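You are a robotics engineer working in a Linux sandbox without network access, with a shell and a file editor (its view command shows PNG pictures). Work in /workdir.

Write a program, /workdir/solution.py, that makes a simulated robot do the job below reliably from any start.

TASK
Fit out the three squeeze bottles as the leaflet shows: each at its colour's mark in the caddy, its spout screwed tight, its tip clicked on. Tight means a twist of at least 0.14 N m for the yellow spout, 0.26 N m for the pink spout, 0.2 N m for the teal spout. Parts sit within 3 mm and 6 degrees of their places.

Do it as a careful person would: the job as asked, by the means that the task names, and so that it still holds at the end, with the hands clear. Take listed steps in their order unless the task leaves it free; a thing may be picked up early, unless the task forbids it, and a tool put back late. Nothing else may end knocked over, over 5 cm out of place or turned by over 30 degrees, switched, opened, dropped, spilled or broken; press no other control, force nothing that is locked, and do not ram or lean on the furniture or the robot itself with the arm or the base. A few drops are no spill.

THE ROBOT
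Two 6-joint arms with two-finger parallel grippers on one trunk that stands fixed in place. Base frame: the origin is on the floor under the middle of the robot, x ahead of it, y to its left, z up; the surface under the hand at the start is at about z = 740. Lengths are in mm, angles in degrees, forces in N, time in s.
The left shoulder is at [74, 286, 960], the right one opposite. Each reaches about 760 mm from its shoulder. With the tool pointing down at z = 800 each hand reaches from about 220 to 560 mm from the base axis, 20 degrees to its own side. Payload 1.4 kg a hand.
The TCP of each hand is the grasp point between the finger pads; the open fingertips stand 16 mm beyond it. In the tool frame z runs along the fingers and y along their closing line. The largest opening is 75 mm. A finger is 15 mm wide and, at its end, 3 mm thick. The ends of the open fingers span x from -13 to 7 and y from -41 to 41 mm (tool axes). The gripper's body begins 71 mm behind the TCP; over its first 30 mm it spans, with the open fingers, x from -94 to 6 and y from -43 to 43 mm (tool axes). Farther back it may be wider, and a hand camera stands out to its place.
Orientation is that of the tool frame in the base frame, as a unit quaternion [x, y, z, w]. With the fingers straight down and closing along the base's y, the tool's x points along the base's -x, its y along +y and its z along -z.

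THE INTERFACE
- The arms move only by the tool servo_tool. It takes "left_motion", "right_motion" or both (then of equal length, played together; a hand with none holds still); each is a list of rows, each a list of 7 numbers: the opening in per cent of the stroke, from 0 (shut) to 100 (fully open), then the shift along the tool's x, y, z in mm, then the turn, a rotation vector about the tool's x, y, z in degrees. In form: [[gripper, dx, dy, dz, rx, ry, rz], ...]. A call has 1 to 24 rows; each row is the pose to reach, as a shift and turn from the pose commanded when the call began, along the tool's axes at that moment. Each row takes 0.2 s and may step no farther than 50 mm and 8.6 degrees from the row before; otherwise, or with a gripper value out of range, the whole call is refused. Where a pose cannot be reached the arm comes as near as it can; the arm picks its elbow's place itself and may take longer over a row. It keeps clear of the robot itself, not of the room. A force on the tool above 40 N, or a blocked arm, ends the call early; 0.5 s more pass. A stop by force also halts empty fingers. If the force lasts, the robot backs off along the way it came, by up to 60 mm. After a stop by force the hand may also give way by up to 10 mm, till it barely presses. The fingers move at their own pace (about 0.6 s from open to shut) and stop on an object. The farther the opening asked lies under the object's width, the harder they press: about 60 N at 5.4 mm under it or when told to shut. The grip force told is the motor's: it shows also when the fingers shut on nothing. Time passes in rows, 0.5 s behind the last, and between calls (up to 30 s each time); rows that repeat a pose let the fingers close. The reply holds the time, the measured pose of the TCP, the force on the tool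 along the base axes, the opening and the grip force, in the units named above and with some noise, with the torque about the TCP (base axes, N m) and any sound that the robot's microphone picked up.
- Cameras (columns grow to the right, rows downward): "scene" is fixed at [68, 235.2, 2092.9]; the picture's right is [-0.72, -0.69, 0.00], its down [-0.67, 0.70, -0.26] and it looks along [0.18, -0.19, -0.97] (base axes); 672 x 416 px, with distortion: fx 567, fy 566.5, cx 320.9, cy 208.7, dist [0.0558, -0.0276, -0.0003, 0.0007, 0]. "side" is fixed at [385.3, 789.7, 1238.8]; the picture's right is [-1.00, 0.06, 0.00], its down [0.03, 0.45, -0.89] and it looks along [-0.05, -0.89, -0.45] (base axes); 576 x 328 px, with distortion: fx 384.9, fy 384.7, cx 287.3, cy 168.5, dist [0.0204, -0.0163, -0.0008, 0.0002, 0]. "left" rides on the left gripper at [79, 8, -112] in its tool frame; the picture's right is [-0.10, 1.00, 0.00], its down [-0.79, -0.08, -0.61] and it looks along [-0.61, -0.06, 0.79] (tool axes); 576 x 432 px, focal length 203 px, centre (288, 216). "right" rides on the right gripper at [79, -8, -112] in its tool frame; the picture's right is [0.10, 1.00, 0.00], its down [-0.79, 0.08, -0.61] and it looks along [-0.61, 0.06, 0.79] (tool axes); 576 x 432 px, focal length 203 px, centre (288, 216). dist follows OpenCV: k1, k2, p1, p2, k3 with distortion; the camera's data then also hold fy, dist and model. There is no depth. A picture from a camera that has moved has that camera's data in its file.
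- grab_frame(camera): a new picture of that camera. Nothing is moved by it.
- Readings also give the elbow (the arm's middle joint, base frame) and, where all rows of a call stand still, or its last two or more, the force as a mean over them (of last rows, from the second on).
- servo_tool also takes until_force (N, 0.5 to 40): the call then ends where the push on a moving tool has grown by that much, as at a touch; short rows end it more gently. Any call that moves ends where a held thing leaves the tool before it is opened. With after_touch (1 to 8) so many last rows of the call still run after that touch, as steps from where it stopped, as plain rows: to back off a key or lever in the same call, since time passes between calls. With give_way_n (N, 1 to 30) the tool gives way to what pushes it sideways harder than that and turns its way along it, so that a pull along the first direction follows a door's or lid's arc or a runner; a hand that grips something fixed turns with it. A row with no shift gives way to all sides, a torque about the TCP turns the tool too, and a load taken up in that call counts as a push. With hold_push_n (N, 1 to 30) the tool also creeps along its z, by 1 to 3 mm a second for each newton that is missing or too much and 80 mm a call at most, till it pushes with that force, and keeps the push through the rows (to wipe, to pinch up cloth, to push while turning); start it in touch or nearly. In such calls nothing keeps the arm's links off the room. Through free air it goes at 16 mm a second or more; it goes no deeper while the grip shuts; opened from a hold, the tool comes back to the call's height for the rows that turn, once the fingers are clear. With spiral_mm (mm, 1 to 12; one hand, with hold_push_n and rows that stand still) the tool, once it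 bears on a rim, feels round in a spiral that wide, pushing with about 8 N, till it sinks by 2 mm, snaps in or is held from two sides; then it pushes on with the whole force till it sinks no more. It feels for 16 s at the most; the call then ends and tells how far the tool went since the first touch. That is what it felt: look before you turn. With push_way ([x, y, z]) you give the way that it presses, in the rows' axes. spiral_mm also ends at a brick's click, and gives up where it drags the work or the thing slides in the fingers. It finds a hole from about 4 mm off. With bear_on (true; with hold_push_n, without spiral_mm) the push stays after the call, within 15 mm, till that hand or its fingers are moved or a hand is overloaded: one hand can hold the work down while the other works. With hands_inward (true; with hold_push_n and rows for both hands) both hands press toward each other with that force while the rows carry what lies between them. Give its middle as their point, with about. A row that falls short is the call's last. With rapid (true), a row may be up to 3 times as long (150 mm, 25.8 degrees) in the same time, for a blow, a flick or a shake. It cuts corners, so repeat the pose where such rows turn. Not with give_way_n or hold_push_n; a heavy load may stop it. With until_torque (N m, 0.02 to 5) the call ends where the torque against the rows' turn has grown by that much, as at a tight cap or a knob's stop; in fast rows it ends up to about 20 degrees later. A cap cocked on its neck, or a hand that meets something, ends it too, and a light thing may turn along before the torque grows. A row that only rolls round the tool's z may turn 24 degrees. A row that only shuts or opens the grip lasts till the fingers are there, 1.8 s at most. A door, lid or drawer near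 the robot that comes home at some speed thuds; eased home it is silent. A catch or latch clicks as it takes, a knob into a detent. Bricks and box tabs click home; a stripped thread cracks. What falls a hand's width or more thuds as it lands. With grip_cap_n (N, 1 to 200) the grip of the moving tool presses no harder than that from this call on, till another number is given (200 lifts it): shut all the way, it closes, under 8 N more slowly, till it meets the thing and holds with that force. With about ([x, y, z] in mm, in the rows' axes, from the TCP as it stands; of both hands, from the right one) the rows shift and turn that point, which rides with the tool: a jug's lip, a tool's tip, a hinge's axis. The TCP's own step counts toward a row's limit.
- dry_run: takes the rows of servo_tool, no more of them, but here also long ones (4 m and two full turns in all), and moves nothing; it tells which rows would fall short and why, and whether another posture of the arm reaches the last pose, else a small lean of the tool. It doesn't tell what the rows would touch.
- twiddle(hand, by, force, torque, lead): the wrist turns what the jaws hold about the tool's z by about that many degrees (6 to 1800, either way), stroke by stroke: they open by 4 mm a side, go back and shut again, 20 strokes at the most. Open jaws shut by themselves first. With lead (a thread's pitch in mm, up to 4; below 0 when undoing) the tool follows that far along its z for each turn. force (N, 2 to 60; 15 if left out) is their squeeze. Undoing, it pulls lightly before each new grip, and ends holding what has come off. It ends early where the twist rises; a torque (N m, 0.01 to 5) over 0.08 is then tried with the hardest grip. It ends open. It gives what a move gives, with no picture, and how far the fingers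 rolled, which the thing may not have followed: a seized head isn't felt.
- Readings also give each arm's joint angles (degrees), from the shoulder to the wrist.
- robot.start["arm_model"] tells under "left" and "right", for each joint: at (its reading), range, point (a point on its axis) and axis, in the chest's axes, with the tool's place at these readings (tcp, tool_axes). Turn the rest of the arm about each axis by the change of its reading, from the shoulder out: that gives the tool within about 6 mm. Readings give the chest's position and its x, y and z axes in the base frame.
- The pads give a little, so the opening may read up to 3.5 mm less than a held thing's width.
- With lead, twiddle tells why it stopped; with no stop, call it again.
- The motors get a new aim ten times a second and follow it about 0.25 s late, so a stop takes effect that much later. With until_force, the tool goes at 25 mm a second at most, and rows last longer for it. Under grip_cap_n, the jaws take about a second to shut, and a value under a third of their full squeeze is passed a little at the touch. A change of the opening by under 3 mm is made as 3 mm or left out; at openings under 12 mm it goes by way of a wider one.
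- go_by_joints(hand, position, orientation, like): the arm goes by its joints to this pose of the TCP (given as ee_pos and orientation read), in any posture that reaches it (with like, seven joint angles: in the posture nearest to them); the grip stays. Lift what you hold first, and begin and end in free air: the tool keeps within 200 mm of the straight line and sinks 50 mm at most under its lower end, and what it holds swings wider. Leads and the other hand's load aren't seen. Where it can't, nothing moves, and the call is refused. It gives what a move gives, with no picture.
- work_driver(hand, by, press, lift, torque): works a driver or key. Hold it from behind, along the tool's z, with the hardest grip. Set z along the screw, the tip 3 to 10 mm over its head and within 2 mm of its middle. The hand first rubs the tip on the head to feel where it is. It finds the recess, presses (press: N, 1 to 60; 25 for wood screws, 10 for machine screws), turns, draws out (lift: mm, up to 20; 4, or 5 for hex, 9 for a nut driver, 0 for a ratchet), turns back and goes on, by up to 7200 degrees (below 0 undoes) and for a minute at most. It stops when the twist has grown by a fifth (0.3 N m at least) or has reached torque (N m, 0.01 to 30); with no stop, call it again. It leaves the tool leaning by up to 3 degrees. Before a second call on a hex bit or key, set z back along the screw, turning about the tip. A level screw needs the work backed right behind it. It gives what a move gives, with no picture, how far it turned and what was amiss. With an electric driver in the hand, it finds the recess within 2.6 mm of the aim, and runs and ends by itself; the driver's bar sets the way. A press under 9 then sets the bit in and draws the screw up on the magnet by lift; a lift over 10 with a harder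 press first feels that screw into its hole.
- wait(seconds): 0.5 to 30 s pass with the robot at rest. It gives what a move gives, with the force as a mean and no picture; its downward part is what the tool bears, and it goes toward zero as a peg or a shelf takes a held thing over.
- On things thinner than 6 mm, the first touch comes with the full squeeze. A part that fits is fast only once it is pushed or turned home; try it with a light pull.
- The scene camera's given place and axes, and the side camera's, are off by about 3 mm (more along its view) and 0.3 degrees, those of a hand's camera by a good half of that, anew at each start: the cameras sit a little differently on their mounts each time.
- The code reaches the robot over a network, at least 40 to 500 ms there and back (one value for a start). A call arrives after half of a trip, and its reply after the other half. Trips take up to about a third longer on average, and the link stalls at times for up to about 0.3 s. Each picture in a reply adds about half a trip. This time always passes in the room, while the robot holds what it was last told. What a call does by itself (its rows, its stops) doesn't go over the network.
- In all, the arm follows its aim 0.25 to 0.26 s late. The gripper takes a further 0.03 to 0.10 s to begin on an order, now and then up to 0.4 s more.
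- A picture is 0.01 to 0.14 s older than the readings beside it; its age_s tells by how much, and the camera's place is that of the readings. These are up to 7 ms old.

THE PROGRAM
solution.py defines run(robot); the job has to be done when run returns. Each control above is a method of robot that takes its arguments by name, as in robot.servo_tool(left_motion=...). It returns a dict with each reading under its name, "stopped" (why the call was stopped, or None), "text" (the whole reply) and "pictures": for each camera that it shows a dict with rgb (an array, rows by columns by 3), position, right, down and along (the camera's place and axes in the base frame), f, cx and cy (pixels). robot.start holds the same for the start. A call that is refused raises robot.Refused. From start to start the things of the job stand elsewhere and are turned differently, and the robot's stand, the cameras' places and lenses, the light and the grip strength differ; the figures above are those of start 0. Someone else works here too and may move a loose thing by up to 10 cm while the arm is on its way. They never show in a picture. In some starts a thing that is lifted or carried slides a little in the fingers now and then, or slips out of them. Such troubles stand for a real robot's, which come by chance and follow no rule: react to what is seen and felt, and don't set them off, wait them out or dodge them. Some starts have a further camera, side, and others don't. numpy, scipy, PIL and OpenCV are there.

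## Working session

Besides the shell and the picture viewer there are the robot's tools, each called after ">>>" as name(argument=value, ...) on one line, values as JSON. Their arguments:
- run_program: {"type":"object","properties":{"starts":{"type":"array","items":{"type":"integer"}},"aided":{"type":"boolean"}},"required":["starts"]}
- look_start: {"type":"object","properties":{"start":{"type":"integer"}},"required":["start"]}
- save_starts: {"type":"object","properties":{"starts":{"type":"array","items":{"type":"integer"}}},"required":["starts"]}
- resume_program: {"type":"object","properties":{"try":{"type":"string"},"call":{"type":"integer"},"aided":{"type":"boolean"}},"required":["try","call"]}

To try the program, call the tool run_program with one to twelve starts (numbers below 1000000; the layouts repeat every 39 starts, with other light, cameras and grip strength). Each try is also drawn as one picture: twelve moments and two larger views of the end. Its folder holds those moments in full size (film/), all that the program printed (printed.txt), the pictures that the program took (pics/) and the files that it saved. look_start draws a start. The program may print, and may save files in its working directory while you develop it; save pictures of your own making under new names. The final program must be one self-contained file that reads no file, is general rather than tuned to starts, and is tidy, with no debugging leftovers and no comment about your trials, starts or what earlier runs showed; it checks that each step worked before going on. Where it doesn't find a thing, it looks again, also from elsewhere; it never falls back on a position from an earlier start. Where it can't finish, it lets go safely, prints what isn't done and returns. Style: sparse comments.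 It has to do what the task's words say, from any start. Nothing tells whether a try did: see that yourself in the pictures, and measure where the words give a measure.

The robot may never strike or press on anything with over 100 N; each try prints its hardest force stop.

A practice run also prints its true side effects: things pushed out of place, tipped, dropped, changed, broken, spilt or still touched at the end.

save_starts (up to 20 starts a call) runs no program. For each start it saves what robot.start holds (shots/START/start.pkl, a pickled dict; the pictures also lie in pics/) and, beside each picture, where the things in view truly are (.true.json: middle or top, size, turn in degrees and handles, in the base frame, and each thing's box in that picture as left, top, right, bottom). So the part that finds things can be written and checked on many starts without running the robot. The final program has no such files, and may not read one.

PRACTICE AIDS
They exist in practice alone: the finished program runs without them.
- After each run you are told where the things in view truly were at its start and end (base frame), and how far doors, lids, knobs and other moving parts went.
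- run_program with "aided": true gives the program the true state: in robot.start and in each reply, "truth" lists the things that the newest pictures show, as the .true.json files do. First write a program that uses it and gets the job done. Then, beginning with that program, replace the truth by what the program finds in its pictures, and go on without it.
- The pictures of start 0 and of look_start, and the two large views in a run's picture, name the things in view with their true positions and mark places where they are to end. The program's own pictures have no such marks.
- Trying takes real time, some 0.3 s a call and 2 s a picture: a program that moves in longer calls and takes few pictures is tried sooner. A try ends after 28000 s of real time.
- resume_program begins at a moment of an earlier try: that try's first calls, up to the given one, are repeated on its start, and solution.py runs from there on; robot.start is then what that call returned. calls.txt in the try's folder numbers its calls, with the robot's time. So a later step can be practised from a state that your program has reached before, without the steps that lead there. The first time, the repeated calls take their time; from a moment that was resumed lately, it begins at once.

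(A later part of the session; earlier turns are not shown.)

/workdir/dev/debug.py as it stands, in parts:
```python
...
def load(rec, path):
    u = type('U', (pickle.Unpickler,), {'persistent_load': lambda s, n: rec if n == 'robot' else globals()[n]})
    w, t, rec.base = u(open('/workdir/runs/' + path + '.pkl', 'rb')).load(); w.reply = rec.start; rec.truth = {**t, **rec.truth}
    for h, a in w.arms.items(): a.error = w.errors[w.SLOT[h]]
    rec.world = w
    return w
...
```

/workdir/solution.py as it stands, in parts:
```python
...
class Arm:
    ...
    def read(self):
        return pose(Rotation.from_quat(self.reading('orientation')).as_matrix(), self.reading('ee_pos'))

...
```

>>> run_program(starts=[1013,1025,1026,1027,1028,1029,1030,1031,1032,1033,1034,1035])

```text
start 1013: the program ran to its end; ended at 2068 s after 1136 calls; force stops 0; side effects: none; picture: runs/050_start1013/film.png
truly, at the start (base frame, mm): bottle caddy middle [485.0, 33.0, 767.0], turned 87.0 degrees; yellow squeeze bottle middle [460.0, 175.0, 801.0], turned -90.0 degrees; pink squeeze bottle middle [585.0, 214.0, 761.0], turned -87.0 degrees; teal squeeze bottle middle [363.0, 238.0, 801.0], turned 21.0 degrees; yellow spout middle [506.0, -267.0, 765.0], turned -15.0 degrees; yellow tip middle [306.0, -69.0, 746.0], turned 94.0 degrees; pink spout middle [370.0, -205.0, 765.0], turned 15.0 degrees; pink tip middle [265.0, 63.0, 746.0], turned 27.0 degrees; teal spout middle [424.0, -153.0, 765.0], turned 16.0 degrees; teal tip middle [327.0, 19.0, 755.0], turned 97.0 degrees; bottle board middle [415.0, 10.0, 744.0], turned -90.0 degrees
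truly, at the end (base frame, mm): bottle caddy middle [427.0, 28.0, 767.0], turned 26.0 degrees; yellow squeeze bottle middle [372.0, 2.0, 809.0], turned -175.0 degrees; pink squeeze bottle middle [427.0, 28.0, 809.0], turned 147.0 degrees; teal squeeze bottle middle [483.0, 56.0, 809.0], turned 92.0 degrees; yellow spout middle [372.0, 2.0, 870.0], turned 35.0 degrees; yellow tip middle [372.0, 2.0, 889.0], turned 142.0 degrees; pink spout middle [427.0, 28.0, 870.0], turned -149.0 degrees; pink tip middle [427.0, 28.0, 889.0], turned -40.0 degrees; teal spout middle [483.0, 56.0, 870.0], turned 114.0 degrees; teal tip middle [483.0, 56.0, 889.0], turned -41.0 degrees
Trouble: the right arm was stopped
Trouble: the pink bottle is not where it was
Trouble: the pink spout is not where it was
Trouble: the grip missed the yellow tip
All three bottles are fitted out.

start 1025: the program ran to its end; ended at 1581 s after 820 calls; force stops 0; side effects: none; picture: runs/050_start1025/film.png
truly, at the start (base frame, mm): bottle caddy middle [400.0, -40.0, 767.0], turned -90.0 degrees; yellow squeeze bottle middle [370.0, 104.0, 801.0], turned -89.0 degrees; pink squeeze bottle middle [397.0, 175.0, 801.0], turned 79.0 degrees; teal squeeze bottle middle [305.0, 195.0, 801.0], turned 127.0 degrees; yellow spout middle [354.0, -351.0, 752.0], turned -123.0 degrees; yellow tip middle [274.0, -105.0, 755.0], turned -73.0 degrees; pink spout middle [316.0, -265.0, 765.0], turned -16.0 degrees; pink tip middle [306.0, 86.0, 755.0], turned 36.0 degrees; teal spout middle [468.0, -216.0, 756.0], turned 119.0 degrees; teal tip middle [309.0, -4.0, 755.0], turned -40.0 degrees; bottle board middle [365.0, -40.0, 744.0], turned -90.0 degrees; bottle leaflet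 middle [681.0, 15.0, 873.0], turned -101.0 degrees
truly, at the end (base frame, mm): bottle caddy middle [394.0, -66.0, 767.0], turned -31.0 degrees; yellow squeeze bottle middle [340.0, -34.0, 809.0], turned -115.0 degrees; pink squeeze bottle middle [394.0, -67.0, 809.0], turned 27.0 degrees; teal squeeze bottle middle [447.0, -99.0, 809.0], turned 69.0 degrees; yellow spout middle [340.0, -34.0, 870.0], turned -153.0 degrees; yellow tip middle [340.0, -34.0, 889.0], turned 43.0 degrees; pink spout middle [394.0, -67.0, 870.0], turned 133.0 degrees; pink tip middle [394.0, -67.0, 889.0], turned -107.0 degrees; teal spout middle [447.0, -99.0, 870.0], turned 94.0 degrees; teal tip middle [447.0, -99.0, 889.0], turned 3.0 degrees
Trouble: the pink spout is not where it was
All three bottles are fitted out.

start 1026: the program ran to its end; ended at 2195 s after 1052 calls; force stops 0; side effects: none; picture: runs/050_start1026/film.png
truly, at the start (base frame, mm): bottle caddy middle [500.0, -40.0, 767.0], turned -90.0 degrees; yellow squeeze bottle middle [535.0, 123.0, 801.0], turned 78.0 degrees; pink squeeze bottle middle [505.0, 298.0, 761.0], turned 179.0 degrees; teal squeeze bottle middle [301.0, 147.0, 761.0], turned 93.0 degrees; yellow spout middle [507.0, -353.0, 752.0], turned 116.0 degrees; yellow tip middle [433.0, -78.0, 755.0], turned 64.0 degrees; pink spout middle [387.0, -274.0, 765.0], turned 94.0 degrees; pink tip middle [374.0, -24.0, 755.0], turned 36.0 degrees; teal spout middle [543.0, -219.0, 765.0], turned 34.0 degrees; teal tip middle [375.0, -57.0, 755.0], turned 94.0 degrees; bottle board middle [465.0, -40.0, 744.0], turned -90.0 degrees
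truly, at the end (base frame, mm): bottle caddy middle [469.0, 0.0, 767.0], turned -14.0 degrees; yellow squeeze bottle middle [409.0, 15.0, 809.0], turned 49.0 degrees; pink squeeze bottle middle [469.0, -1.0, 809.0], turned -41.0 degrees; teal squeeze bottle middle [529.0, -16.0, 809.0], turned -23.0 degrees; yellow spout middle [409.0, 15.0, 870.0], turned 75.0 degrees; yellow tip middle [409.0, 15.0, 889.0], turned 120.0 degrees; pink spout middle [469.0, -1.0, 870.0], turned 61.0 degrees; pink tip middle [469.0, -1.0, 889.0], turned -38.0 degrees; teal spout middle [529.0, -16.0, 870.0], turned 79.0 degrees; teal tip middle [529.0, -16.0, 889.0], turned -73.0 degrees
Trouble: the teal bottle does not go on
Trouble: the teal spout is not where it was
All three bottles are fitted out.

start 1027: the program ran to its end; ended at 1750 s after 858 calls; force stops 0; side effects: none; picture: runs/050_start1027/film.png
truly, at the start (base frame, mm): bottle caddy middle [408.0, -10.0, 767.0], turned -72.0 degrees; yellow squeeze bottle middle [510.0, 139.0, 761.0], turned -90.0 degrees; pink squeeze bottle middle [336.0, 192.0, 801.0], turned 120.0 degrees; teal squeeze bottle middle [265.0, 180.0, 801.0], turned 99.0 degrees; yellow spout middle [359.0, -354.0, 752.0], turned 92.0 degrees; yellow tip middle [311.0, -78.0, 755.0], turned -55.0 degrees; pink spout middle [310.0, -222.0, 765.0], turned 93.0 degrees; pink tip middle [291.0, 85.0, 755.0], turned 137.0 degrees; teal spout middle [393.0, -194.0, 765.0], turned 122.0 degrees; teal tip middle [267.0, -25.0, 755.0], turned -64.0 degrees; bottle board middle [360.0, -7.0, 744.0], turned -88.0 degrees; bottle leaflet middle [669.0, 28.0, 873.0], turned -110.0 degrees
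truly, at the end (base frame, mm): bottle caddy middle [377.0, -23.0, 767.0], turned -21.0 degrees; yellow squeeze bottle middle [319.0, -1.0, 809.0], turned 125.0 degrees; pink squeeze bottle middle [377.0, -23.0, 809.0], turned 67.0 degrees; teal squeeze bottle middle [435.0, -46.0, 809.0], turned 59.0 degrees; yellow spout middle [319.0, -1.0, 870.0], turned -73.0 degrees; yellow tip middle [319.0, -1.0, 889.0], turned -147.0 degrees; pink spout middle [377.0, -23.0, 870.0], turned 63.0 degrees; pink tip middle [377.0, -23.0, 889.0], turned 57.0 degrees; teal spout middle [435.0, -46.0, 870.0], turned 75.0 degrees; teal tip middle [435.0, -46.0, 889.0], turned 80.0 degrees
Trouble: the yellow tip is not where it was
Trouble: the yellow spout is not where it was
All three bottles are fitted out.

start 1028: the program ran to its end; ended at 1458 s after 737 calls; force stops 0; side effects: none; picture: runs/050_start1028/film.png
truly, at the start (base frame, mm): bottle caddy middle [439.0, 71.0, 767.0], turned -88.0 degrees; yellow squeeze bottle middle [425.0, 227.0, 801.0], turned -143.0 degrees; pink squeeze bottle middle [386.0, 402.0, 761.0], turned -178.0 degrees; teal squeeze bottle middle [326.0, 280.0, 801.0], turned 171.0 degrees; yellow spout middle [430.0, -242.0, 752.0], turned -92.0 degrees; yellow tip middle [368.0, 31.0, 755.0], turned -18.0 degrees; pink spout middle [337.0, -95.0, 765.0], turned -65.0 degrees; pink tip middle [348.0, 115.0, 755.0], turned 23.0 degrees; teal spout middle [515.0, -77.0, 755.0], turned -73.0 degrees; teal tip middle [316.0, 63.0, 755.0], turned 84.0 degrees; bottle board middle [404.0, 69.0, 744.0], turned -88.0 degrees; bottle leaflet middle [722.0, -46.0, 873.0], turned -80.0 degrees
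truly, at the end (base frame, mm): bottle caddy middle [407.0, 61.0, 767.0], turned -156.0 degrees; yellow squeeze bottle middle [464.0, 87.0, 809.0], turned 167.0 degrees; pink squeeze bottle middle [407.0, 61.0, 809.0], turned 73.0 degrees; teal squeeze bottle middle [350.0, 37.0, 809.0], turned 23.0 degrees; yellow spout middle [464.0, 87.0, 870.0], turned 68.0 degrees; yellow tip middle [464.0, 87.0, 889.0], turned -37.0 degrees; pink spout middle [407.0, 61.0, 870.0], turned -111.0 degrees; pink tip middle [407.0, 61.0, 889.0], turned 98.0 degrees; teal spout middle [350.0, 37.0, 870.0], turned 43.0 degrees; teal tip middle [350.0, 37.0, 889.0], turned 43.0 degrees
All three bottles are fitted out.

start 1029: the program ran to its end; ended at 1997 s after 918 calls; force stops 0; side effects: none; picture: runs/050_start1029/film.png
truly, at the start (base frame, mm): bottle caddy middle [422.0, 51.0, 767.0], turned -89.0 degrees; yellow squeeze bottle middle [455.0, 209.0, 801.0], turned -138.0 degrees; pink squeeze bottle middle [442.0, 334.0, 801.0], turned 103.0 degrees; teal squeeze bottle middle [267.0, 259.0, 801.0], turned 24.0 degrees; yellow spout middle [350.0, -256.0, 752.0], turned 134.0 degrees; yellow tip middle [256.0, -17.0, 750.0], turned -156.0 degrees; pink spout middle [303.0, -70.0, 765.0], turned 63.0 degrees; pink tip middle [342.0, 161.0, 755.0], turned -59.0 degrees; teal spout middle [425.0, -153.0, 765.0], turned 11.0 degrees; teal tip middle [274.0, 36.0, 755.0], turned -3.0 degrees; bottle board middle [365.0, 60.0, 744.0], turned -90.0 degrees; bottle leaflet middle [659.0, 108.0, 873.0], turned -101.0 degrees
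truly, at the end (base frame, mm): bottle caddy middle [388.0, 45.0, 767.0], turned -165.0 degrees; yellow squeeze bottle middle [448.0, 61.0, 809.0], turned -177.0 degrees; pink squeeze bottle middle [387.0, 45.0, 809.0], turned 11.0 degrees; teal squeeze bottle middle [328.0, 29.0, 809.0], turned -127.0 degrees; yellow spout middle [448.0, 61.0, 870.0], turned -66.0 degrees; yellow tip middle [448.0, 61.0, 889.0], turned -136.0 degrees; pink spout middle [387.0, 45.0, 870.0], turned 75.0 degrees; pink tip middle [387.0, 45.0, 889.0], turned 25.0 degrees; teal spout middle [328.0, 29.0, 870.0], turned 72.0 degrees; teal tip middle [328.0, 29.0, 889.0], turned 87.0 degrees
Trouble: the yellow spout is not where it was
Trouble: the yellow tip is not where it was
All three bottles are fitted out.

start 1030: the program ran to its end; ended at 1481 s after 779 calls; force stops 0; side effects: none; picture: runs/050_start1030/film.png
truly, at the start (base frame, mm): bottle caddy middle [473.0, -15.0, 767.0], turned 132.0 degrees; yellow squeeze bottle middle [497.0, 147.0, 801.0], turned -174.0 degrees; pink squeeze bottle middle [521.0, 238.0, 801.0], turned -52.0 degrees; teal squeeze bottle middle [332.0, 201.0, 801.0], turned 18.0 degrees; yellow spout middle [485.0, -259.0, 765.0], turned 166.0 degrees; yellow tip middle [354.0, -62.0, 758.0], turned -92.0 degrees; pink spout middle [400.0, -201.0, 765.0], turned -111.0 degrees; pink tip middle [302.0, 60.0, 749.0], turned 151.0 degrees; teal spout middle [472.0, -157.0, 765.0], turned 62.0 degrees; teal tip middle [319.0, -43.0, 755.0], turned 56.0 degrees; bottle board middle [416.0, 6.0, 744.0], turned -92.0 degrees
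truly, at the end (base frame, mm): bottle caddy middle [440.0, -16.0, 767.0], turned 149.0 degrees; yellow squeeze bottle middle [492.0, -48.0, 809.0], turned 136.0 degrees; pink squeeze bottle middle [440.0, -16.0, 809.0], turned -113.0 degrees; teal squeeze bottle middle [387.0, 17.0, 809.0], turned -21.0 degrees; yellow spout middle [492.0, -48.0, 870.0], turned 57.0 degrees; yellow tip middle [492.0, -48.0, 889.0], turned -75.0 degrees; pink spout middle [440.0, -16.0, 870.0], turned 85.0 degrees; pink tip middle [440.0, -16.0, 889.0], turned 172.0 degrees; teal spout middle [387.0, 17.0, 870.0], turned -129.0 degrees; teal tip middle [387.0, 17.0, 889.0], turned 137.0 degrees
All three bottles are fitted out.

start 1031: the program ran to its end; ended at 1420 s after 762 calls; force stops 0; side effects: none; picture: runs/050_start1031/film.png
truly, at the start (base frame, mm): bottle caddy middle [397.0, 112.0, 767.0], turned -89.0 degrees; yellow squeeze bottle middle [406.0, 266.0, 801.0], turned -32.0 degrees; pink squeeze bottle middle [433.0, 356.0, 801.0], turned -156.0 degrees; teal squeeze bottle middle [313.0, 341.0, 801.0], turned -155.0 degrees; yellow spout middle [532.0, -171.0, 752.0], turned 110.0 degrees; yellow tip middle [303.0, 41.0, 758.0], turned -89.0 degrees; pink spout middle [319.0, -2.0, 765.0], turned 177.0 degrees; pink tip middle [263.0, 138.0, 755.0], turned -65.0 degrees; teal spout middle [385.0, -66.0, 765.0], turned 126.0 degrees; teal tip middle [245.0, 43.0, 749.0], turned -165.0 degrees; bottle board middle [362.0, 111.0, 744.0], turned -89.0 degrees; bottle leaflet middle [683.0, 75.0, 873.0], turned -83.0 degrees
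truly, at the end (base frame, mm): bottle caddy middle [389.0, 83.0, 767.0], turned -172.0 degrees; yellow squeeze bottle middle [451.0, 92.0, 809.0], turned -94.0 degrees; pink squeeze bottle middle [389.0, 84.0, 809.0], turned 115.0 degrees; teal squeeze bottle middle [328.0, 75.0, 809.0], turned -178.0 degrees; yellow spout middle [451.0, 92.0, 870.0], turned 163.0 degrees; yellow tip middle [451.0, 92.0, 889.0], turned -75.0 degrees; pink spout middle [389.0, 84.0, 870.0], turned 65.0 degrees; pink tip middle [389.0, 84.0, 889.0], turned -1.0 degrees; teal spout middle [328.0, 75.0, 870.0], turned -110.0 degrees; teal tip middle [328.0, 75.0, 889.0], turned -101.0 degrees
Trouble: the pink spout is not where it was
All three bottles are fitted out.

start 1032: the program ran to its end; ended at 1481 s after 806 calls; force stops 0; side effects: none; picture: runs/050_start1032/film.png
truly, at the start (base frame, mm): bottle caddy middle [500.0, -40.0, 767.0], turned -90.0 degrees; yellow squeeze bottle middle [497.0, 148.0, 801.0], turned 160.0 degrees; pink squeeze bottle middle [487.0, 219.0, 801.0], turned -179.0 degrees; teal squeeze bottle middle [412.0, 191.0, 801.0], turned 102.0 degrees; yellow spout middle [474.0, -380.0, 752.0], turned -127.0 degrees; yellow tip middle [343.0, -129.0, 746.0], turned -134.0 degrees; pink spout middle [451.0, -238.0, 765.0], turned 156.0 degrees; pink tip middle [434.0, 40.0, 755.0], turned -116.0 degrees; teal spout middle [542.0, -239.0, 765.0], turned 158.0 degrees; teal tip middle [432.0, -15.0, 755.0], turned 24.0 degrees; bottle board middle [465.0, -40.0, 744.0], turned -90.0 degrees
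truly, at the end (base frame, mm): bottle caddy middle [463.0, -78.0, 767.0], turned -11.0 degrees; yellow squeeze bottle middle [402.0, -66.0, 809.0], turned 142.0 degrees; pink squeeze bottle middle [463.0, -78.0, 809.0], turned 106.0 degrees; teal squeeze bottle middle [524.0, -89.0, 809.0], turned 23.0 degrees; yellow spout middle [402.0, -66.0, 870.0], turned 40.0 degrees; yellow tip middle [402.0, -66.0, 889.0], turned -125.0 degrees; pink spout middle [463.0, -78.0, 870.0], turned 72.0 degrees; pink tip middle [463.0, -78.0, 889.0], turned 15.0 degrees; teal spout middle [524.0, -89.0, 870.0], turned 87.0 degrees; teal tip middle [524.0, -89.0, 889.0], turned -66.0 degrees
All three bottles are fitted out.

start 1033: the program ran to its end; ended at 1653 s after 904 calls; force stops 0; side effects: none; picture: runs/050_start1033/film.png
truly, at the start (base frame, mm): bottle caddy middle [450.0, 60.0, 767.0], turned -90.0 degrees; yellow squeeze bottle middle [597.0, 241.0, 761.0], turned 90.0 degrees; pink squeeze bottle middle [403.0, 403.0, 761.0], turned -178.0 degrees; teal squeeze bottle middle [323.0, 295.0, 801.0], turned 136.0 degrees; yellow spout middle [401.0, -226.0, 756.0], turned 169.0 degrees; yellow tip middle [321.0, 20.0, 755.0], turned 14.0 degrees; pink spout middle [354.0, -135.0, 765.0], turned 15.0 degrees; pink tip middle [328.0, 129.0, 755.0], turned -65.0 degrees; teal spout middle [508.0, -78.0, 765.0], turned -4.0 degrees; teal tip middle [352.0, 80.0, 755.0], turned -78.0 degrees; bottle board middle [415.0, 60.0, 744.0], turned -90.0 degrees; bottle leaflet middle [691.0, -57.0, 873.0], turned -95.0 degrees
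truly, at the end (base frame, mm): bottle caddy middle [408.0, 16.0, 767.0], turned -146.0 degrees; yellow squeeze bottle middle [458.0, 50.0, 809.0], turned 31.0 degrees; pink squeeze bottle middle [407.0, 16.0, 809.0], turned 56.0 degrees; teal squeeze bottle middle [357.0, -19.0, 809.0], turned -21.0 degrees; yellow spout middle [458.0, 50.0, 870.0], turned 60.0 degrees; yellow tip middle [458.0, 50.0, 889.0], turned -24.0 degrees; pink spout middle [407.0, 16.0, 870.0], turned 85.0 degrees; pink tip middle [407.0, 16.0, 889.0], turned -41.0 degrees; teal spout middle [357.0, -19.0, 870.0], turned 90.0 degrees; teal tip middle [357.0, -19.0, 889.0], turned -46.0 degrees
Trouble: the yellow tip is not where it was
All three bottles are fitted out.

start 1034: the program ran to its end; ended at 1471 s after 775 calls; force stops 0; side effects: none; picture: runs/050_start1034/film.png
truly, at the start (base frame, mm): bottle caddy middle [450.0, -40.0, 767.0], turned -90.0 degrees; yellow squeeze bottle middle [498.0, 103.0, 801.0], turned 28.0 degrees; pink squeeze bottle middle [474.0, 178.0, 801.0], turned 104.0 degrees; teal squeeze bottle middle [397.0, 147.0, 801.0], turned 74.0 degrees; yellow spout middle [446.0, -359.0, 752.0], turned -152.0 degrees; yellow tip middle [330.0, -99.0, 755.0], turned 0.0 degrees; pink spout middle [326.0, -189.0, 765.0], turned 134.0 degrees; pink tip middle [303.0, -5.0, 746.0], turned 100.0 degrees; teal spout middle [462.0, -173.0, 765.0], turned 180.0 degrees; teal tip middle [353.0, -19.0, 755.0], turned 30.0 degrees; bottle board middle [415.0, -40.0, 744.0], turned -90.0 degrees; bottle leaflet middle [666.0, -164.0, 873.0], turned -91.0 degrees
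truly, at the end (base frame, mm): bottle caddy middle [420.0, -44.0, 767.0], turned -17.0 degrees; yellow squeeze bottle middle [361.0, -27.0, 809.0], turned -11.0 degrees; pink squeeze bottle middle [420.0, -45.0, 809.0], turned 16.0 degrees; teal squeeze bottle middle [480.0, -62.0, 809.0], turned 17.0 degrees; yellow spout middle [361.0, -27.0, 870.0], turned 12.0 degrees; yellow tip middle [361.0, -27.0, 889.0], turned 75.0 degrees; pink spout middle [420.0, -45.0, 870.0], turned 79.0 degrees; pink tip middle [420.0, -45.0, 889.0], turned -88.0 degrees; teal spout middle [480.0, -62.0, 870.0], turned 48.0 degrees; teal tip middle [480.0, -62.0, 889.0], turned -110.0 degrees
All three bottles are fitted out.

start 1035: the program ran to its end; ended at 1574 s after 685 calls; force stops 0; side effects: none; picture: runs/050_start1035/film.png
truly, at the start (base frame, mm): bottle caddy middle [474.0, -93.0, 767.0], turned -80.0 degrees; yellow squeeze bottle middle [576.0, 82.0, 761.0], turned 89.0 degrees; pink squeeze bottle middle [474.0, 183.0, 801.0], turned -37.0 degrees; teal squeeze bottle middle [358.0, 179.0, 801.0], turned 16.0 degrees; yellow spout middle [479.0, -354.0, 765.0], turned -164.0 degrees; yellow tip middle [346.0, -142.0, 758.0], turned -91.0 degrees; pink spout middle [338.0, -224.0, 765.0], turned -76.0 degrees; pink tip middle [296.0, -31.0, 746.0], turned 167.0 degrees; teal spout middle [415.0, -257.0, 765.0], turned 33.0 degrees; teal tip middle [386.0, -69.0, 755.0], turned 17.0 degrees; bottle board middle [407.0, -73.0, 744.0], turned -91.0 degrees; bottle leaflet middle [714.0, -185.0, 873.0], turned -97.0 degrees
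truly, at the end (base frame, mm): bottle caddy middle [401.0, -50.0, 767.0], turned -22.0 degrees; yellow squeeze bottle middle [343.0, -27.0, 809.0], turned -64.0 degrees; pink squeeze bottle middle [686.0, 519.0, 22.0], turned 91.0 degrees; teal squeeze bottle middle [458.0, -74.0, 809.0], turned -6.0 degrees; yellow spout middle [417.0, -408.0, 761.0], turned -120.0 degrees; yellow tip middle [346.0, -142.0, 758.0], turned -91.0 degrees; pink spout middle [340.0, -224.0, 765.0], turned 13.0 degrees; pink tip middle [251.0, 19.0, 746.0], turned 22.0 degrees; teal spout middle [416.0, -260.0, 765.0], turned -57.0 degrees; teal tip middle [384.0, -177.0, 755.0], turned 119.0 degrees
Trouble: the pink tip is not where it was
Trouble: the left arm was stopped
Not found: pink bottle
Trouble: the left arm was stopped
Not found: pink bottle
Trouble: the yellow bottle is not where it was
Not found: pink bottle
Trouble: the yellow bottle is not where it was
Not found: pink bottle
Trouble: no way to take the pink bottle
Not found: pink bottle
Trouble: no way to take the pink bottle
Not found: pink bottle
Trouble: no way to take the pink bottle
Not found: pink bottle
Trouble: no way to take the pink bottle
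Not found: pink bottle
Trouble: no way to take the pink bottle
Not done: pink bottle, pink spout, yellow spout, teal spout, pink tip, yellow tip, teal tip
```

View /workdir/runs/050_start1035/film.png

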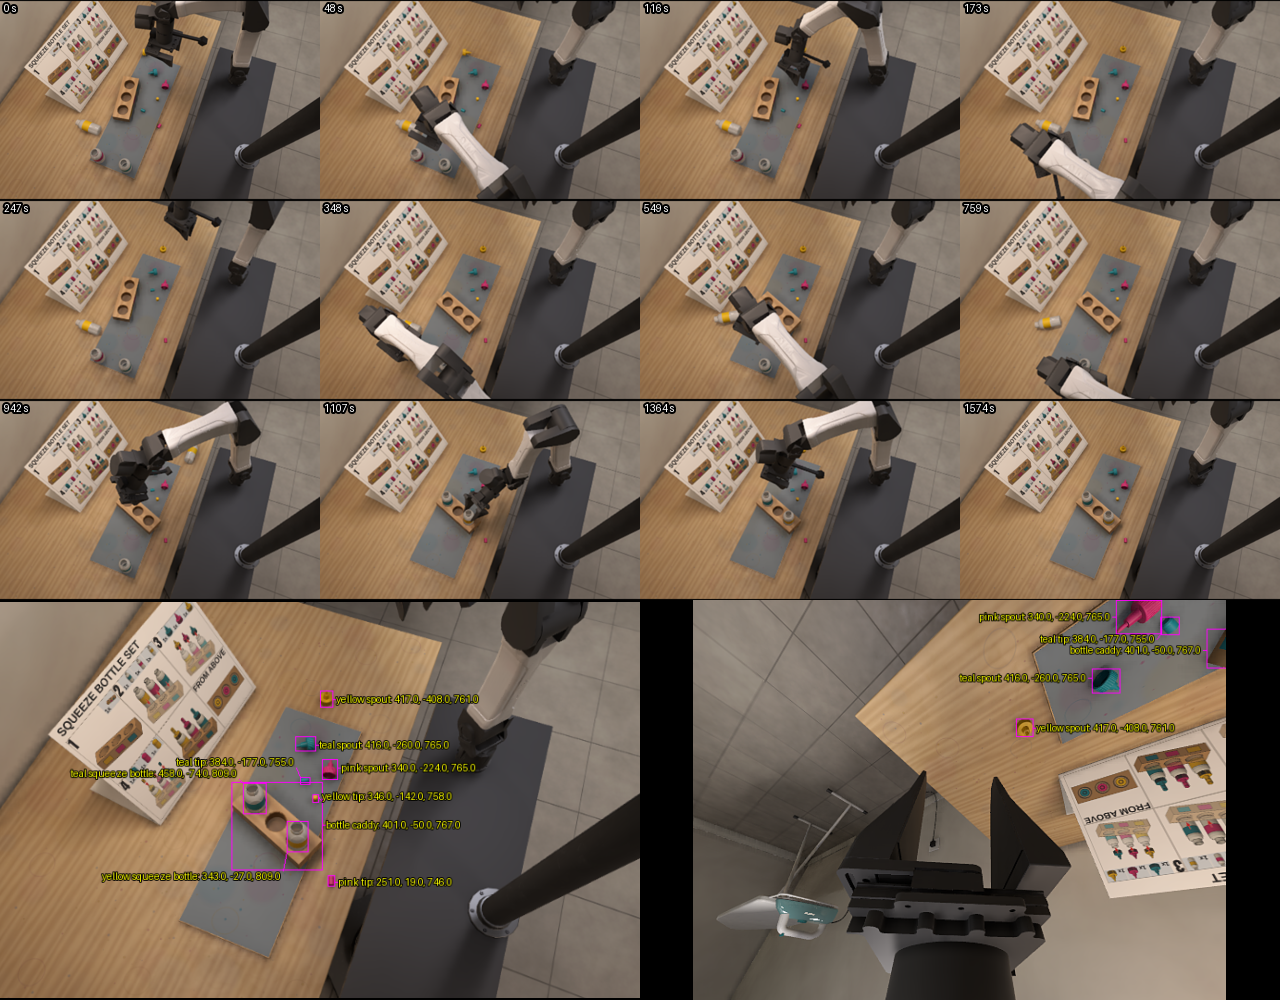

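```bash
cd /workdir/runs/050_start1035; cat printed.txt | head; awk '{printf "%s:%s%s ", $1, $2, substr($4,1,2)}' calls.txt | cut -c1-3300; echo; grep -n "go_by\|stop" calls.txt | head; ls pics/*.png | sed 's/pics.//; s/.png//' | tr '\n' ' ' | cut -c1-1500; cat pics/$(ls pics | grep json | sed -n 20p) | head -c 600
```

```text
Trouble: the pink tip is not where it was
Trouble: the left arm was stopped
Not found: pink bottle
Trouble: the left arm was stopped
Not found: pink bottle
Trouble: the yellow bottle is not where it was
Not found: pink bottle
Trouble: the yellow bottle is not where it was
Not found: pink bottle
Trouble: no way to take the pink bottle
1:0.3gr 2:0.8gr 3:3.5se 4:6.4se 5:6.8gr 6:10.7se 7:11.1gr 8:13.8se 9:14.2gr 10:17.9se 11:18.2gr 12:22.5se 13:22.9gr 14:27.2se 15:31.7se 16:32.1gr 17:36.0se 18:36.4gr 19:39.1se 20:39.5gr 21:43.2se 22:43.6gr 23:47.9se 24:48.2gr 25:65.7se 26:66.0gr 27:71.2se 28:71.6gr 29:73.5se 30:73.9gr 31:76.7se 32:77.0gr 33:78.8se 34:80.9se 35:82.6se 36:84.6se 37:86.8se 38:87.2gr 39:93.3se 40:96.0se 41:96.3gr 42:99.1se 43:100.6se 44:102.1se 45:105.0se 46:105.3gr 47:109.8se 48:115.6se 49:121.1se 50:121.5gr 51:129.1se 52:129.5gr 53:130.3gr 54:130.9gr 55:135.6se 56:136.0gr 57:139.9se 58:140.3gr 59:143.0se 60:143.3gr 61:147.0se 62:147.4gr 63:151.7se 64:152.1gr 65:156.6se 66:161.1se 67:161.5gr 68:165.4se 69:165.8gr 70:168.4se 71:168.8gr 72:172.5se 73:173.1gr 74:177.2se 75:177.6gr 76:184.4se 77:184.8gr 78:195.2se 79:196.3se 80:201.7se 81:202.0gr 82:204.4se 83:204.8gr 84:206.7se 85:209.0se 86:210.5se 87:212.0se 88:213.5se 89:215.0se 90:217.3se 91:219.6se 92:220.0gr 93:223.7se 94:224.1gr 95:226.8se 96:228.3se 97:229.8se 98:231.3se 99:232.8se 100:235.3se 101:235.7gr 102:237.3gr 103:237.9gr 104:242.4se 105:242.8gr 106:246.7se 107:247.1gr 108:249.8se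 109:250.2gr 110:253.9se 111:254.3gr 112:258.6se 113:259.0gr 114:263.5se 115:268.0se 116:268.4gr 117:272.3se 118:272.7gr 119:275.4se 120:275.8gr 121:279.5se 122:279.9gr 123:284.2se 124:284.6gr 125:291.2se 126:296.6se 127:296.9gr 128:299.1se 129:299.5gr 130:302.1se 131:302.5gr 132:305.2se 133:306.6se 134:308.1se 135:309.6se 136:311.4se 137:313.1se 138:315.8se 139:319.3se 140:319.7gr 141:321.8se 142:323.4se 143:325.1se 144:327.2se 145:329.1se 146:330.6se 147:333.3se 148:333.7gr 149:341.4se 150:346.2se 151:346.5gr 152:348.5se 153:348.8gr 154:351.8se 155:352.2gr 156:354.5se 157:356.2se 158:357.9se 159:360.4se 160:362.7se 161:363.1gr 162:367.3se 163:368.3go 164:369.6se 165:371.1se 166:374.0se 167:374.4gr 168:375.0gr 169:379.7se 170:380.1gr 171:384.0se 172:384.4gr 173:387.1se 174:387.5gr 175:391.2se 176:391.5gr 177:395.9se 178:396.2gr 179:400.6se 180:405.1se 181:405.4gr 182:409.4se 183:409.7gr 184:412.4se 185:412.8gr 186:416.5se 187:416.9gr 188:421.2se 189:421.6gr 190:428.3se 191:428.7gr 192:434.6se 193:437.3se 194:437.7gr 195:441.6se 196:442.0gr 197:446.1se 198:446.5gr 199:450.4se 200:450.8gr 201:455.9se 202:461.6se 203:463.1se 204:463.5gr 205:469.4se 206:472.1se 207:472.5gr 208:476.4se 209:476.8gr 210:480.9se 211:481.3gr 212:485.2se 213:485.6gr 214:494.9se 215:495.3gr 216:498.2se 217:498.6gr 218:500.6se 219:502.3se 220:504.6se 221:506.3se 222:508.0se 223:509.7se 224:511.2se 225:513.6se 226:515.9se 227:516.3gr 228:521.0se 229:522.1go 230:523.4se 231:524.9se 232:527.8se 233:528.1gr 234:528.7gr 235:532.6se 236:533.0gr 237:536.9se 238:537.3gr 239:540.0se 240:540.4gr 241:544.1se 242:544.5gr 243:548.8se 244:549.2gr 245:553.5se 246:558.0se 247:558.4gr 248:562.4se 249:562.7gr 250:565.4se 251:565.8gr 252:569.4se 253:569.7gr 254:574.1se 255:574.5gr 256:581.6se 257:582.0gr 258:587.9se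 259:590.6se 260:591.0gr 261:594.7se 262:595.1gr 263:599.2se 264:599.6gr 265:603.5se 266:603.9gr 267:609.0se 268:614.8se 269:616.2se 270:616.6gr 271:622.5se 272:625.2se 273:625.6gr 274:629.5se 275:629.9gr 276:634.0se 277:634.4gr 278:638.4se 279:638.8gr 280:649.0se 281:649.3gr 282:652.4se 283:652.7gr 284:653.4gr 285:654.0gr 286:659.0se 287:659.4gr 288:663.2se

163:163 368.3 s go_by_joints
229:229 522.1 s go_by_joints
000_left 000_right 000_scene 000_side 001_left 002_right 006_right 008_right 011_right 013_right 016_right 020_left 022_left 025_left 027_left 030_left 033_right 036_right 038_right 041_right 048_right 052_right 059_right 064_right 067_right 068_left 069_right 071_right 074_right 076_right 079_right 082_right 086_left 088_left 090_left 093_left 095_left 098_left 103_right 105_right 116_right 118_right 126_right 127_left 128_right 130_right 133_right 135_right 137_right 139_right 143_left 145_left 147_left 150_left 152_left 156_right 158_right 160_right 170_right 179_right 182_left 185_left 187_left 193_left 200_left 201_right 203_left 205_left 208_left 210_left 212_left 215_right 218_right 220_right 222_right 224_right 226_right 230_right 232_right 234_right 236_right 241_left 244_left 246_left 248_left 250_left 253_left 255_left 265_left 272_left 273_right 275_left 277_left 279_left 281_left 284_left 287_right 289_right 291_right 293_right 295_right 298_right 301_right 303_right 305_right 307_right 312_left 315_left 317_left 319_left 321_left 324_left 326_left 327_left 328_right 330_left 332_left 334_left 336_left 338_left 342_right 344_right 346_right 348_right 350_right 352_right 355_right 357_right 360_right 362_right 366_left 369_left 371_left 374_left 376_left 378_left 382_right 384_right 386_right 395_right 398_right 405_right 406_left 407_right 410_right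 412_right 415_right 417_right 419_right 422_left 424_left 426_left 428_left 430_left 432_left 436_left 438_left 440
{"position": [350.9, -405.7, 812.7], "right": [-0.3656, 0.928, -0.0716], "down": [0.1423, 0.1317, 0.981], "along": [0.9199, 0.3484, -0.1802], "f": 203.4, "cx": 288.0, "cy": 216.0, "age_s": 0.051}
```

```bash
cd /workdir/runs/050_start1035; python - <<'EOF'
import cv2, json, numpy as np
ims=[]
for n in '182_left 185_left 187_left 193_left 200_left 203_left 205_left 208_left 210_left 212_left 253_left 255_left 265_left 272_left 275_left 277_left'.split():
    im=cv2.imread(f'pics/{n}.png'); j=json.load(open(f'pics/{n}.json'))
    cv2.putText(im,n+' '+str([round(v) for v in j['position']]),(4,425),0,0.7,(0,255,255),2)
    ims.append(cv2.resize(im,None,fx=0.62,fy=0.62,interpolation=cv2.INTER_AREA))
cv2.imwrite('/workdir/v1.png',np.vstack([np.hstack(ims[i:i+4]) for i in range(0,16,4)]))
EOF
```

```text
(no output)
```

View /workdir/v1.png

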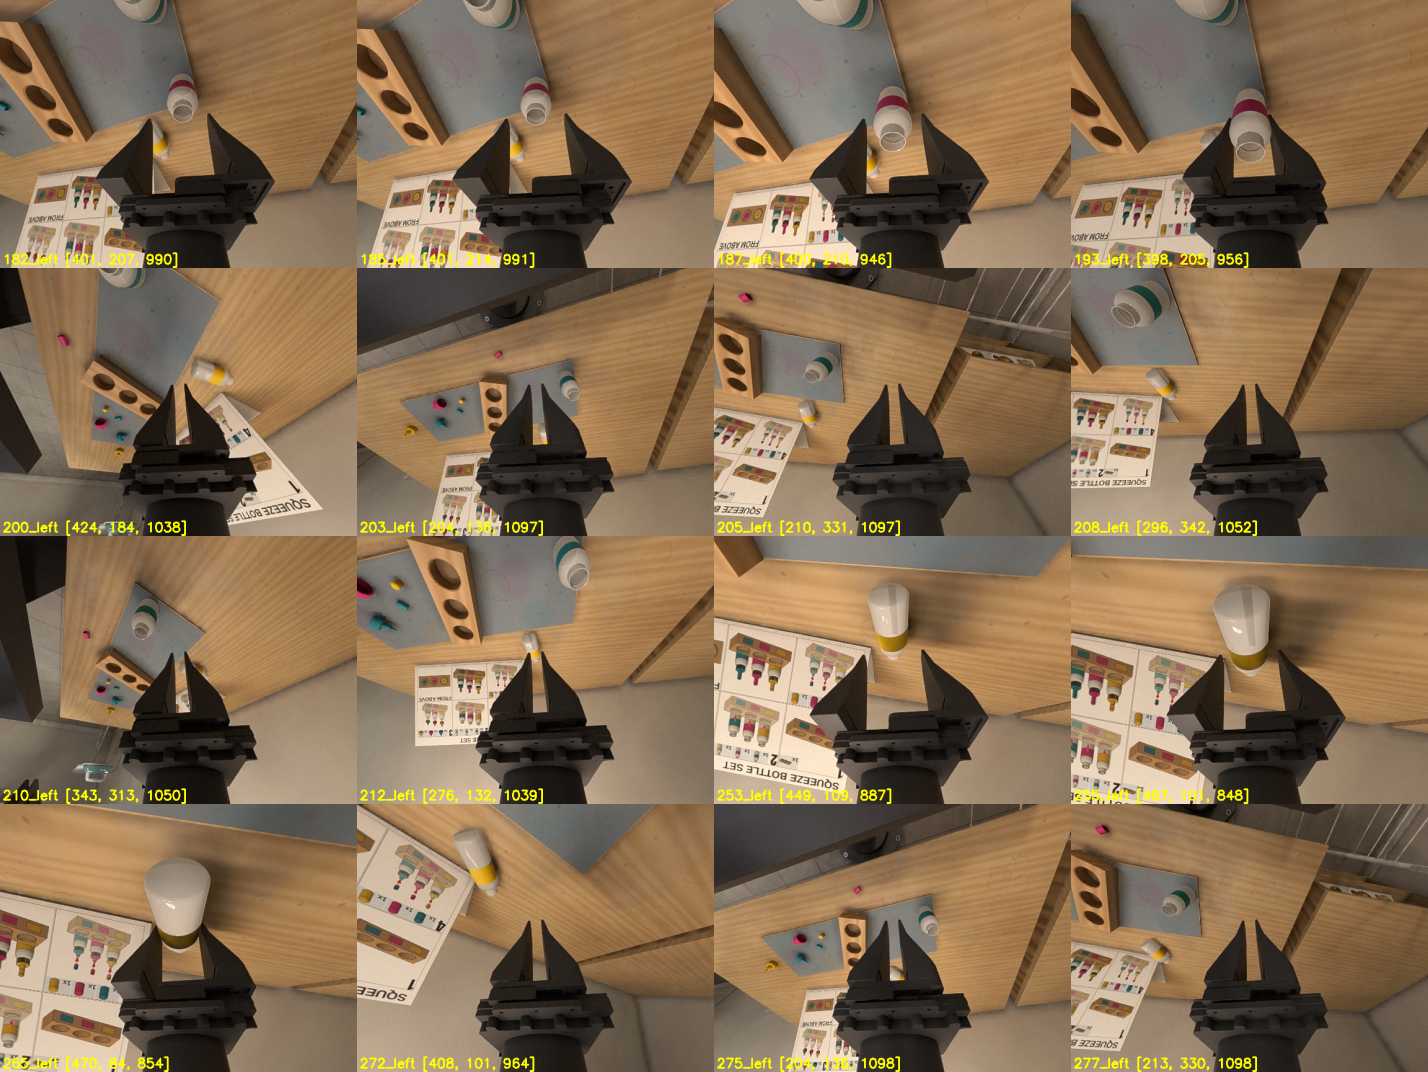

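```bash
cd /workdir; cmp solution.py dev/final_050.py && cmp solution.py runs/050_start1030/solution.py && echo same; grep -n "go_by" runs/050_start10*/calls.txt; grep -nE "open\(|pickle|truth|note\(|#.*(start|run|trial|dev)" solution.py; grep -c "#" solution.py; cd runs/050_start1013; python - <<'EOF'
import cv2, json, numpy as np, glob
L=[l.split() for l in open('calls.txt')]
stop=[int(l[0]) for l in L if l[3]=='go_by_joints'][0]
k=sum(l[3]=='grab_frame' for l in L[:stop])
P=[p for p in sorted(glob.glob('pics/*.png'), key=lambda p:int(p[5:].split('_')[0])) if not p.startswith('pics/000')]
ims=[]
for p in P[k-4:k+4]:
    im=cv2.imread(p); cv2.putText(im,p[5:-4],(4,425),0,0.7,(0,255,255),2)
    ims.append(cv2.resize(im,None,fx=0.62,fy=0.62,interpolation=cv2.INTER_AREA))
cv2.imwrite('/workdir/v1.png',np.vstack([np.hstack(ims[i:i+4]) for i in range(0,8,4)])); print(stop,k,L[stop-5:stop+3])
EOF
```

```text
same
runs/050_start1013/calls.txt:43:43 88.3 s go_by_joints
runs/050_start1035/calls.txt:163:163 368.3 s go_by_joints
runs/050_start1035/calls.txt:229:229 522.1 s go_by_joints
24
43 16 [['39', '83.5', 's', 'servo_tool'], ['40', '84.9', 's', 'servo_tool'], ['41', '86.3', 's', 'servo_tool'], ['42', '87.5', 's', 'servo_tool'], ['43', '88.3', 's', 'go_by_joints'], ['44', '89.3', 's', 'servo_tool'], ['45', '90.5', 's', 'servo_tool'], ['46', '93.2', 's', 'servo_tool']]
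```

View /workdir/v1.png

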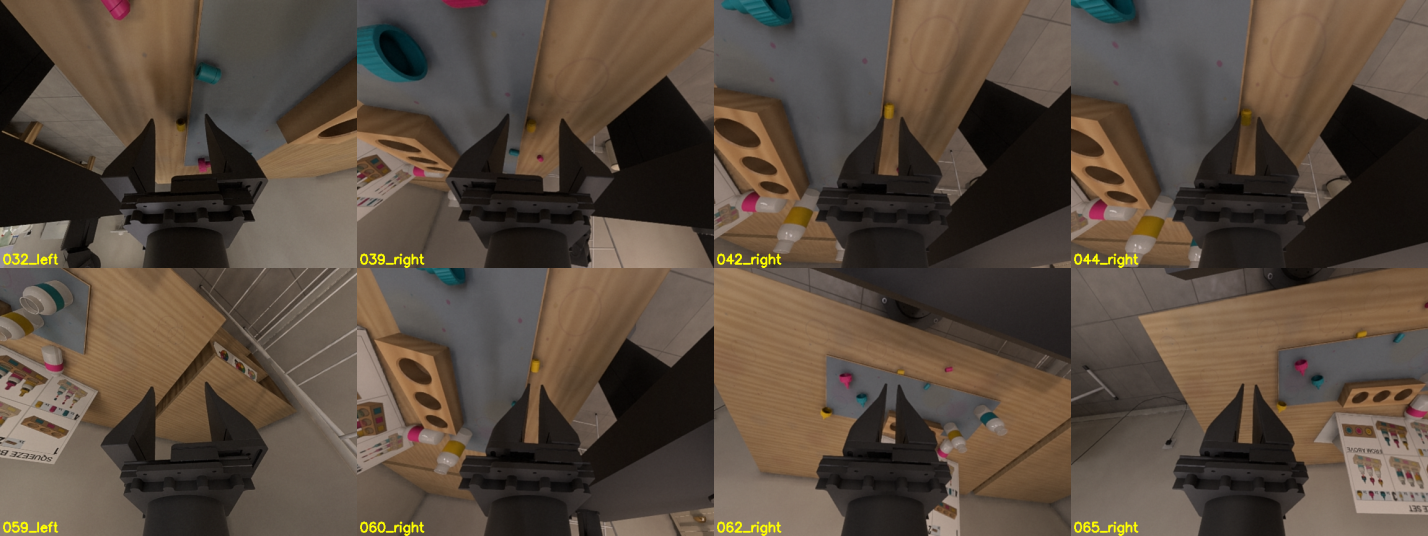

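View /workdir/runs/050_start1026/film.png

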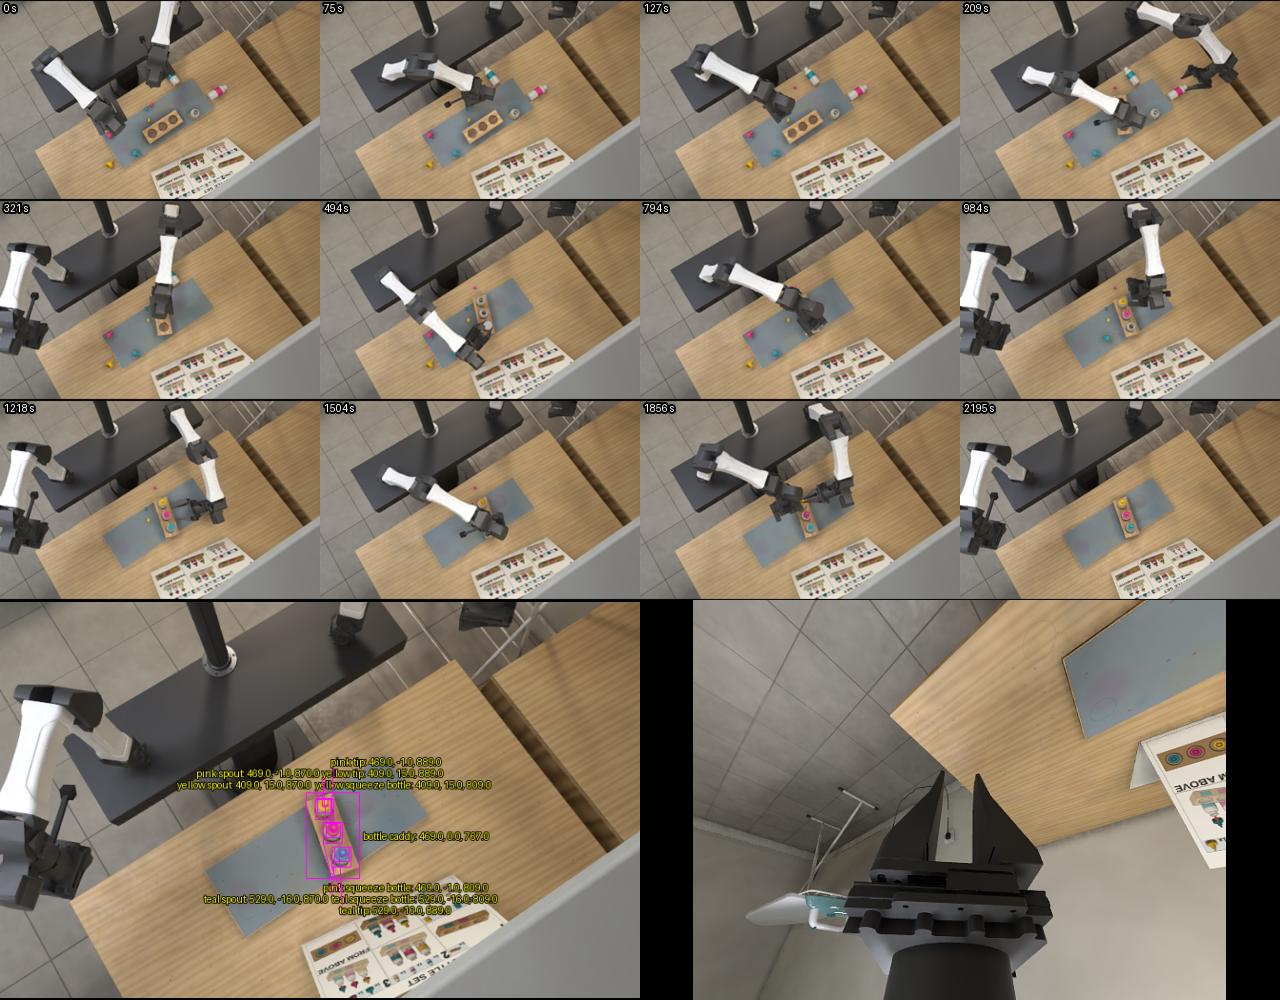

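```bash
cd /workdir && cmp solution.py dev/final_050.py && echo same && python3 -c "import ast;ast.parse(open('solution.py').read());print('parses')" && wc -l solution.py && grep -nE "open\(|pickle|truth|imwrite|np\.load|np\.save" solution.py | head
```

```text
same
parses
2797 solution.py
```

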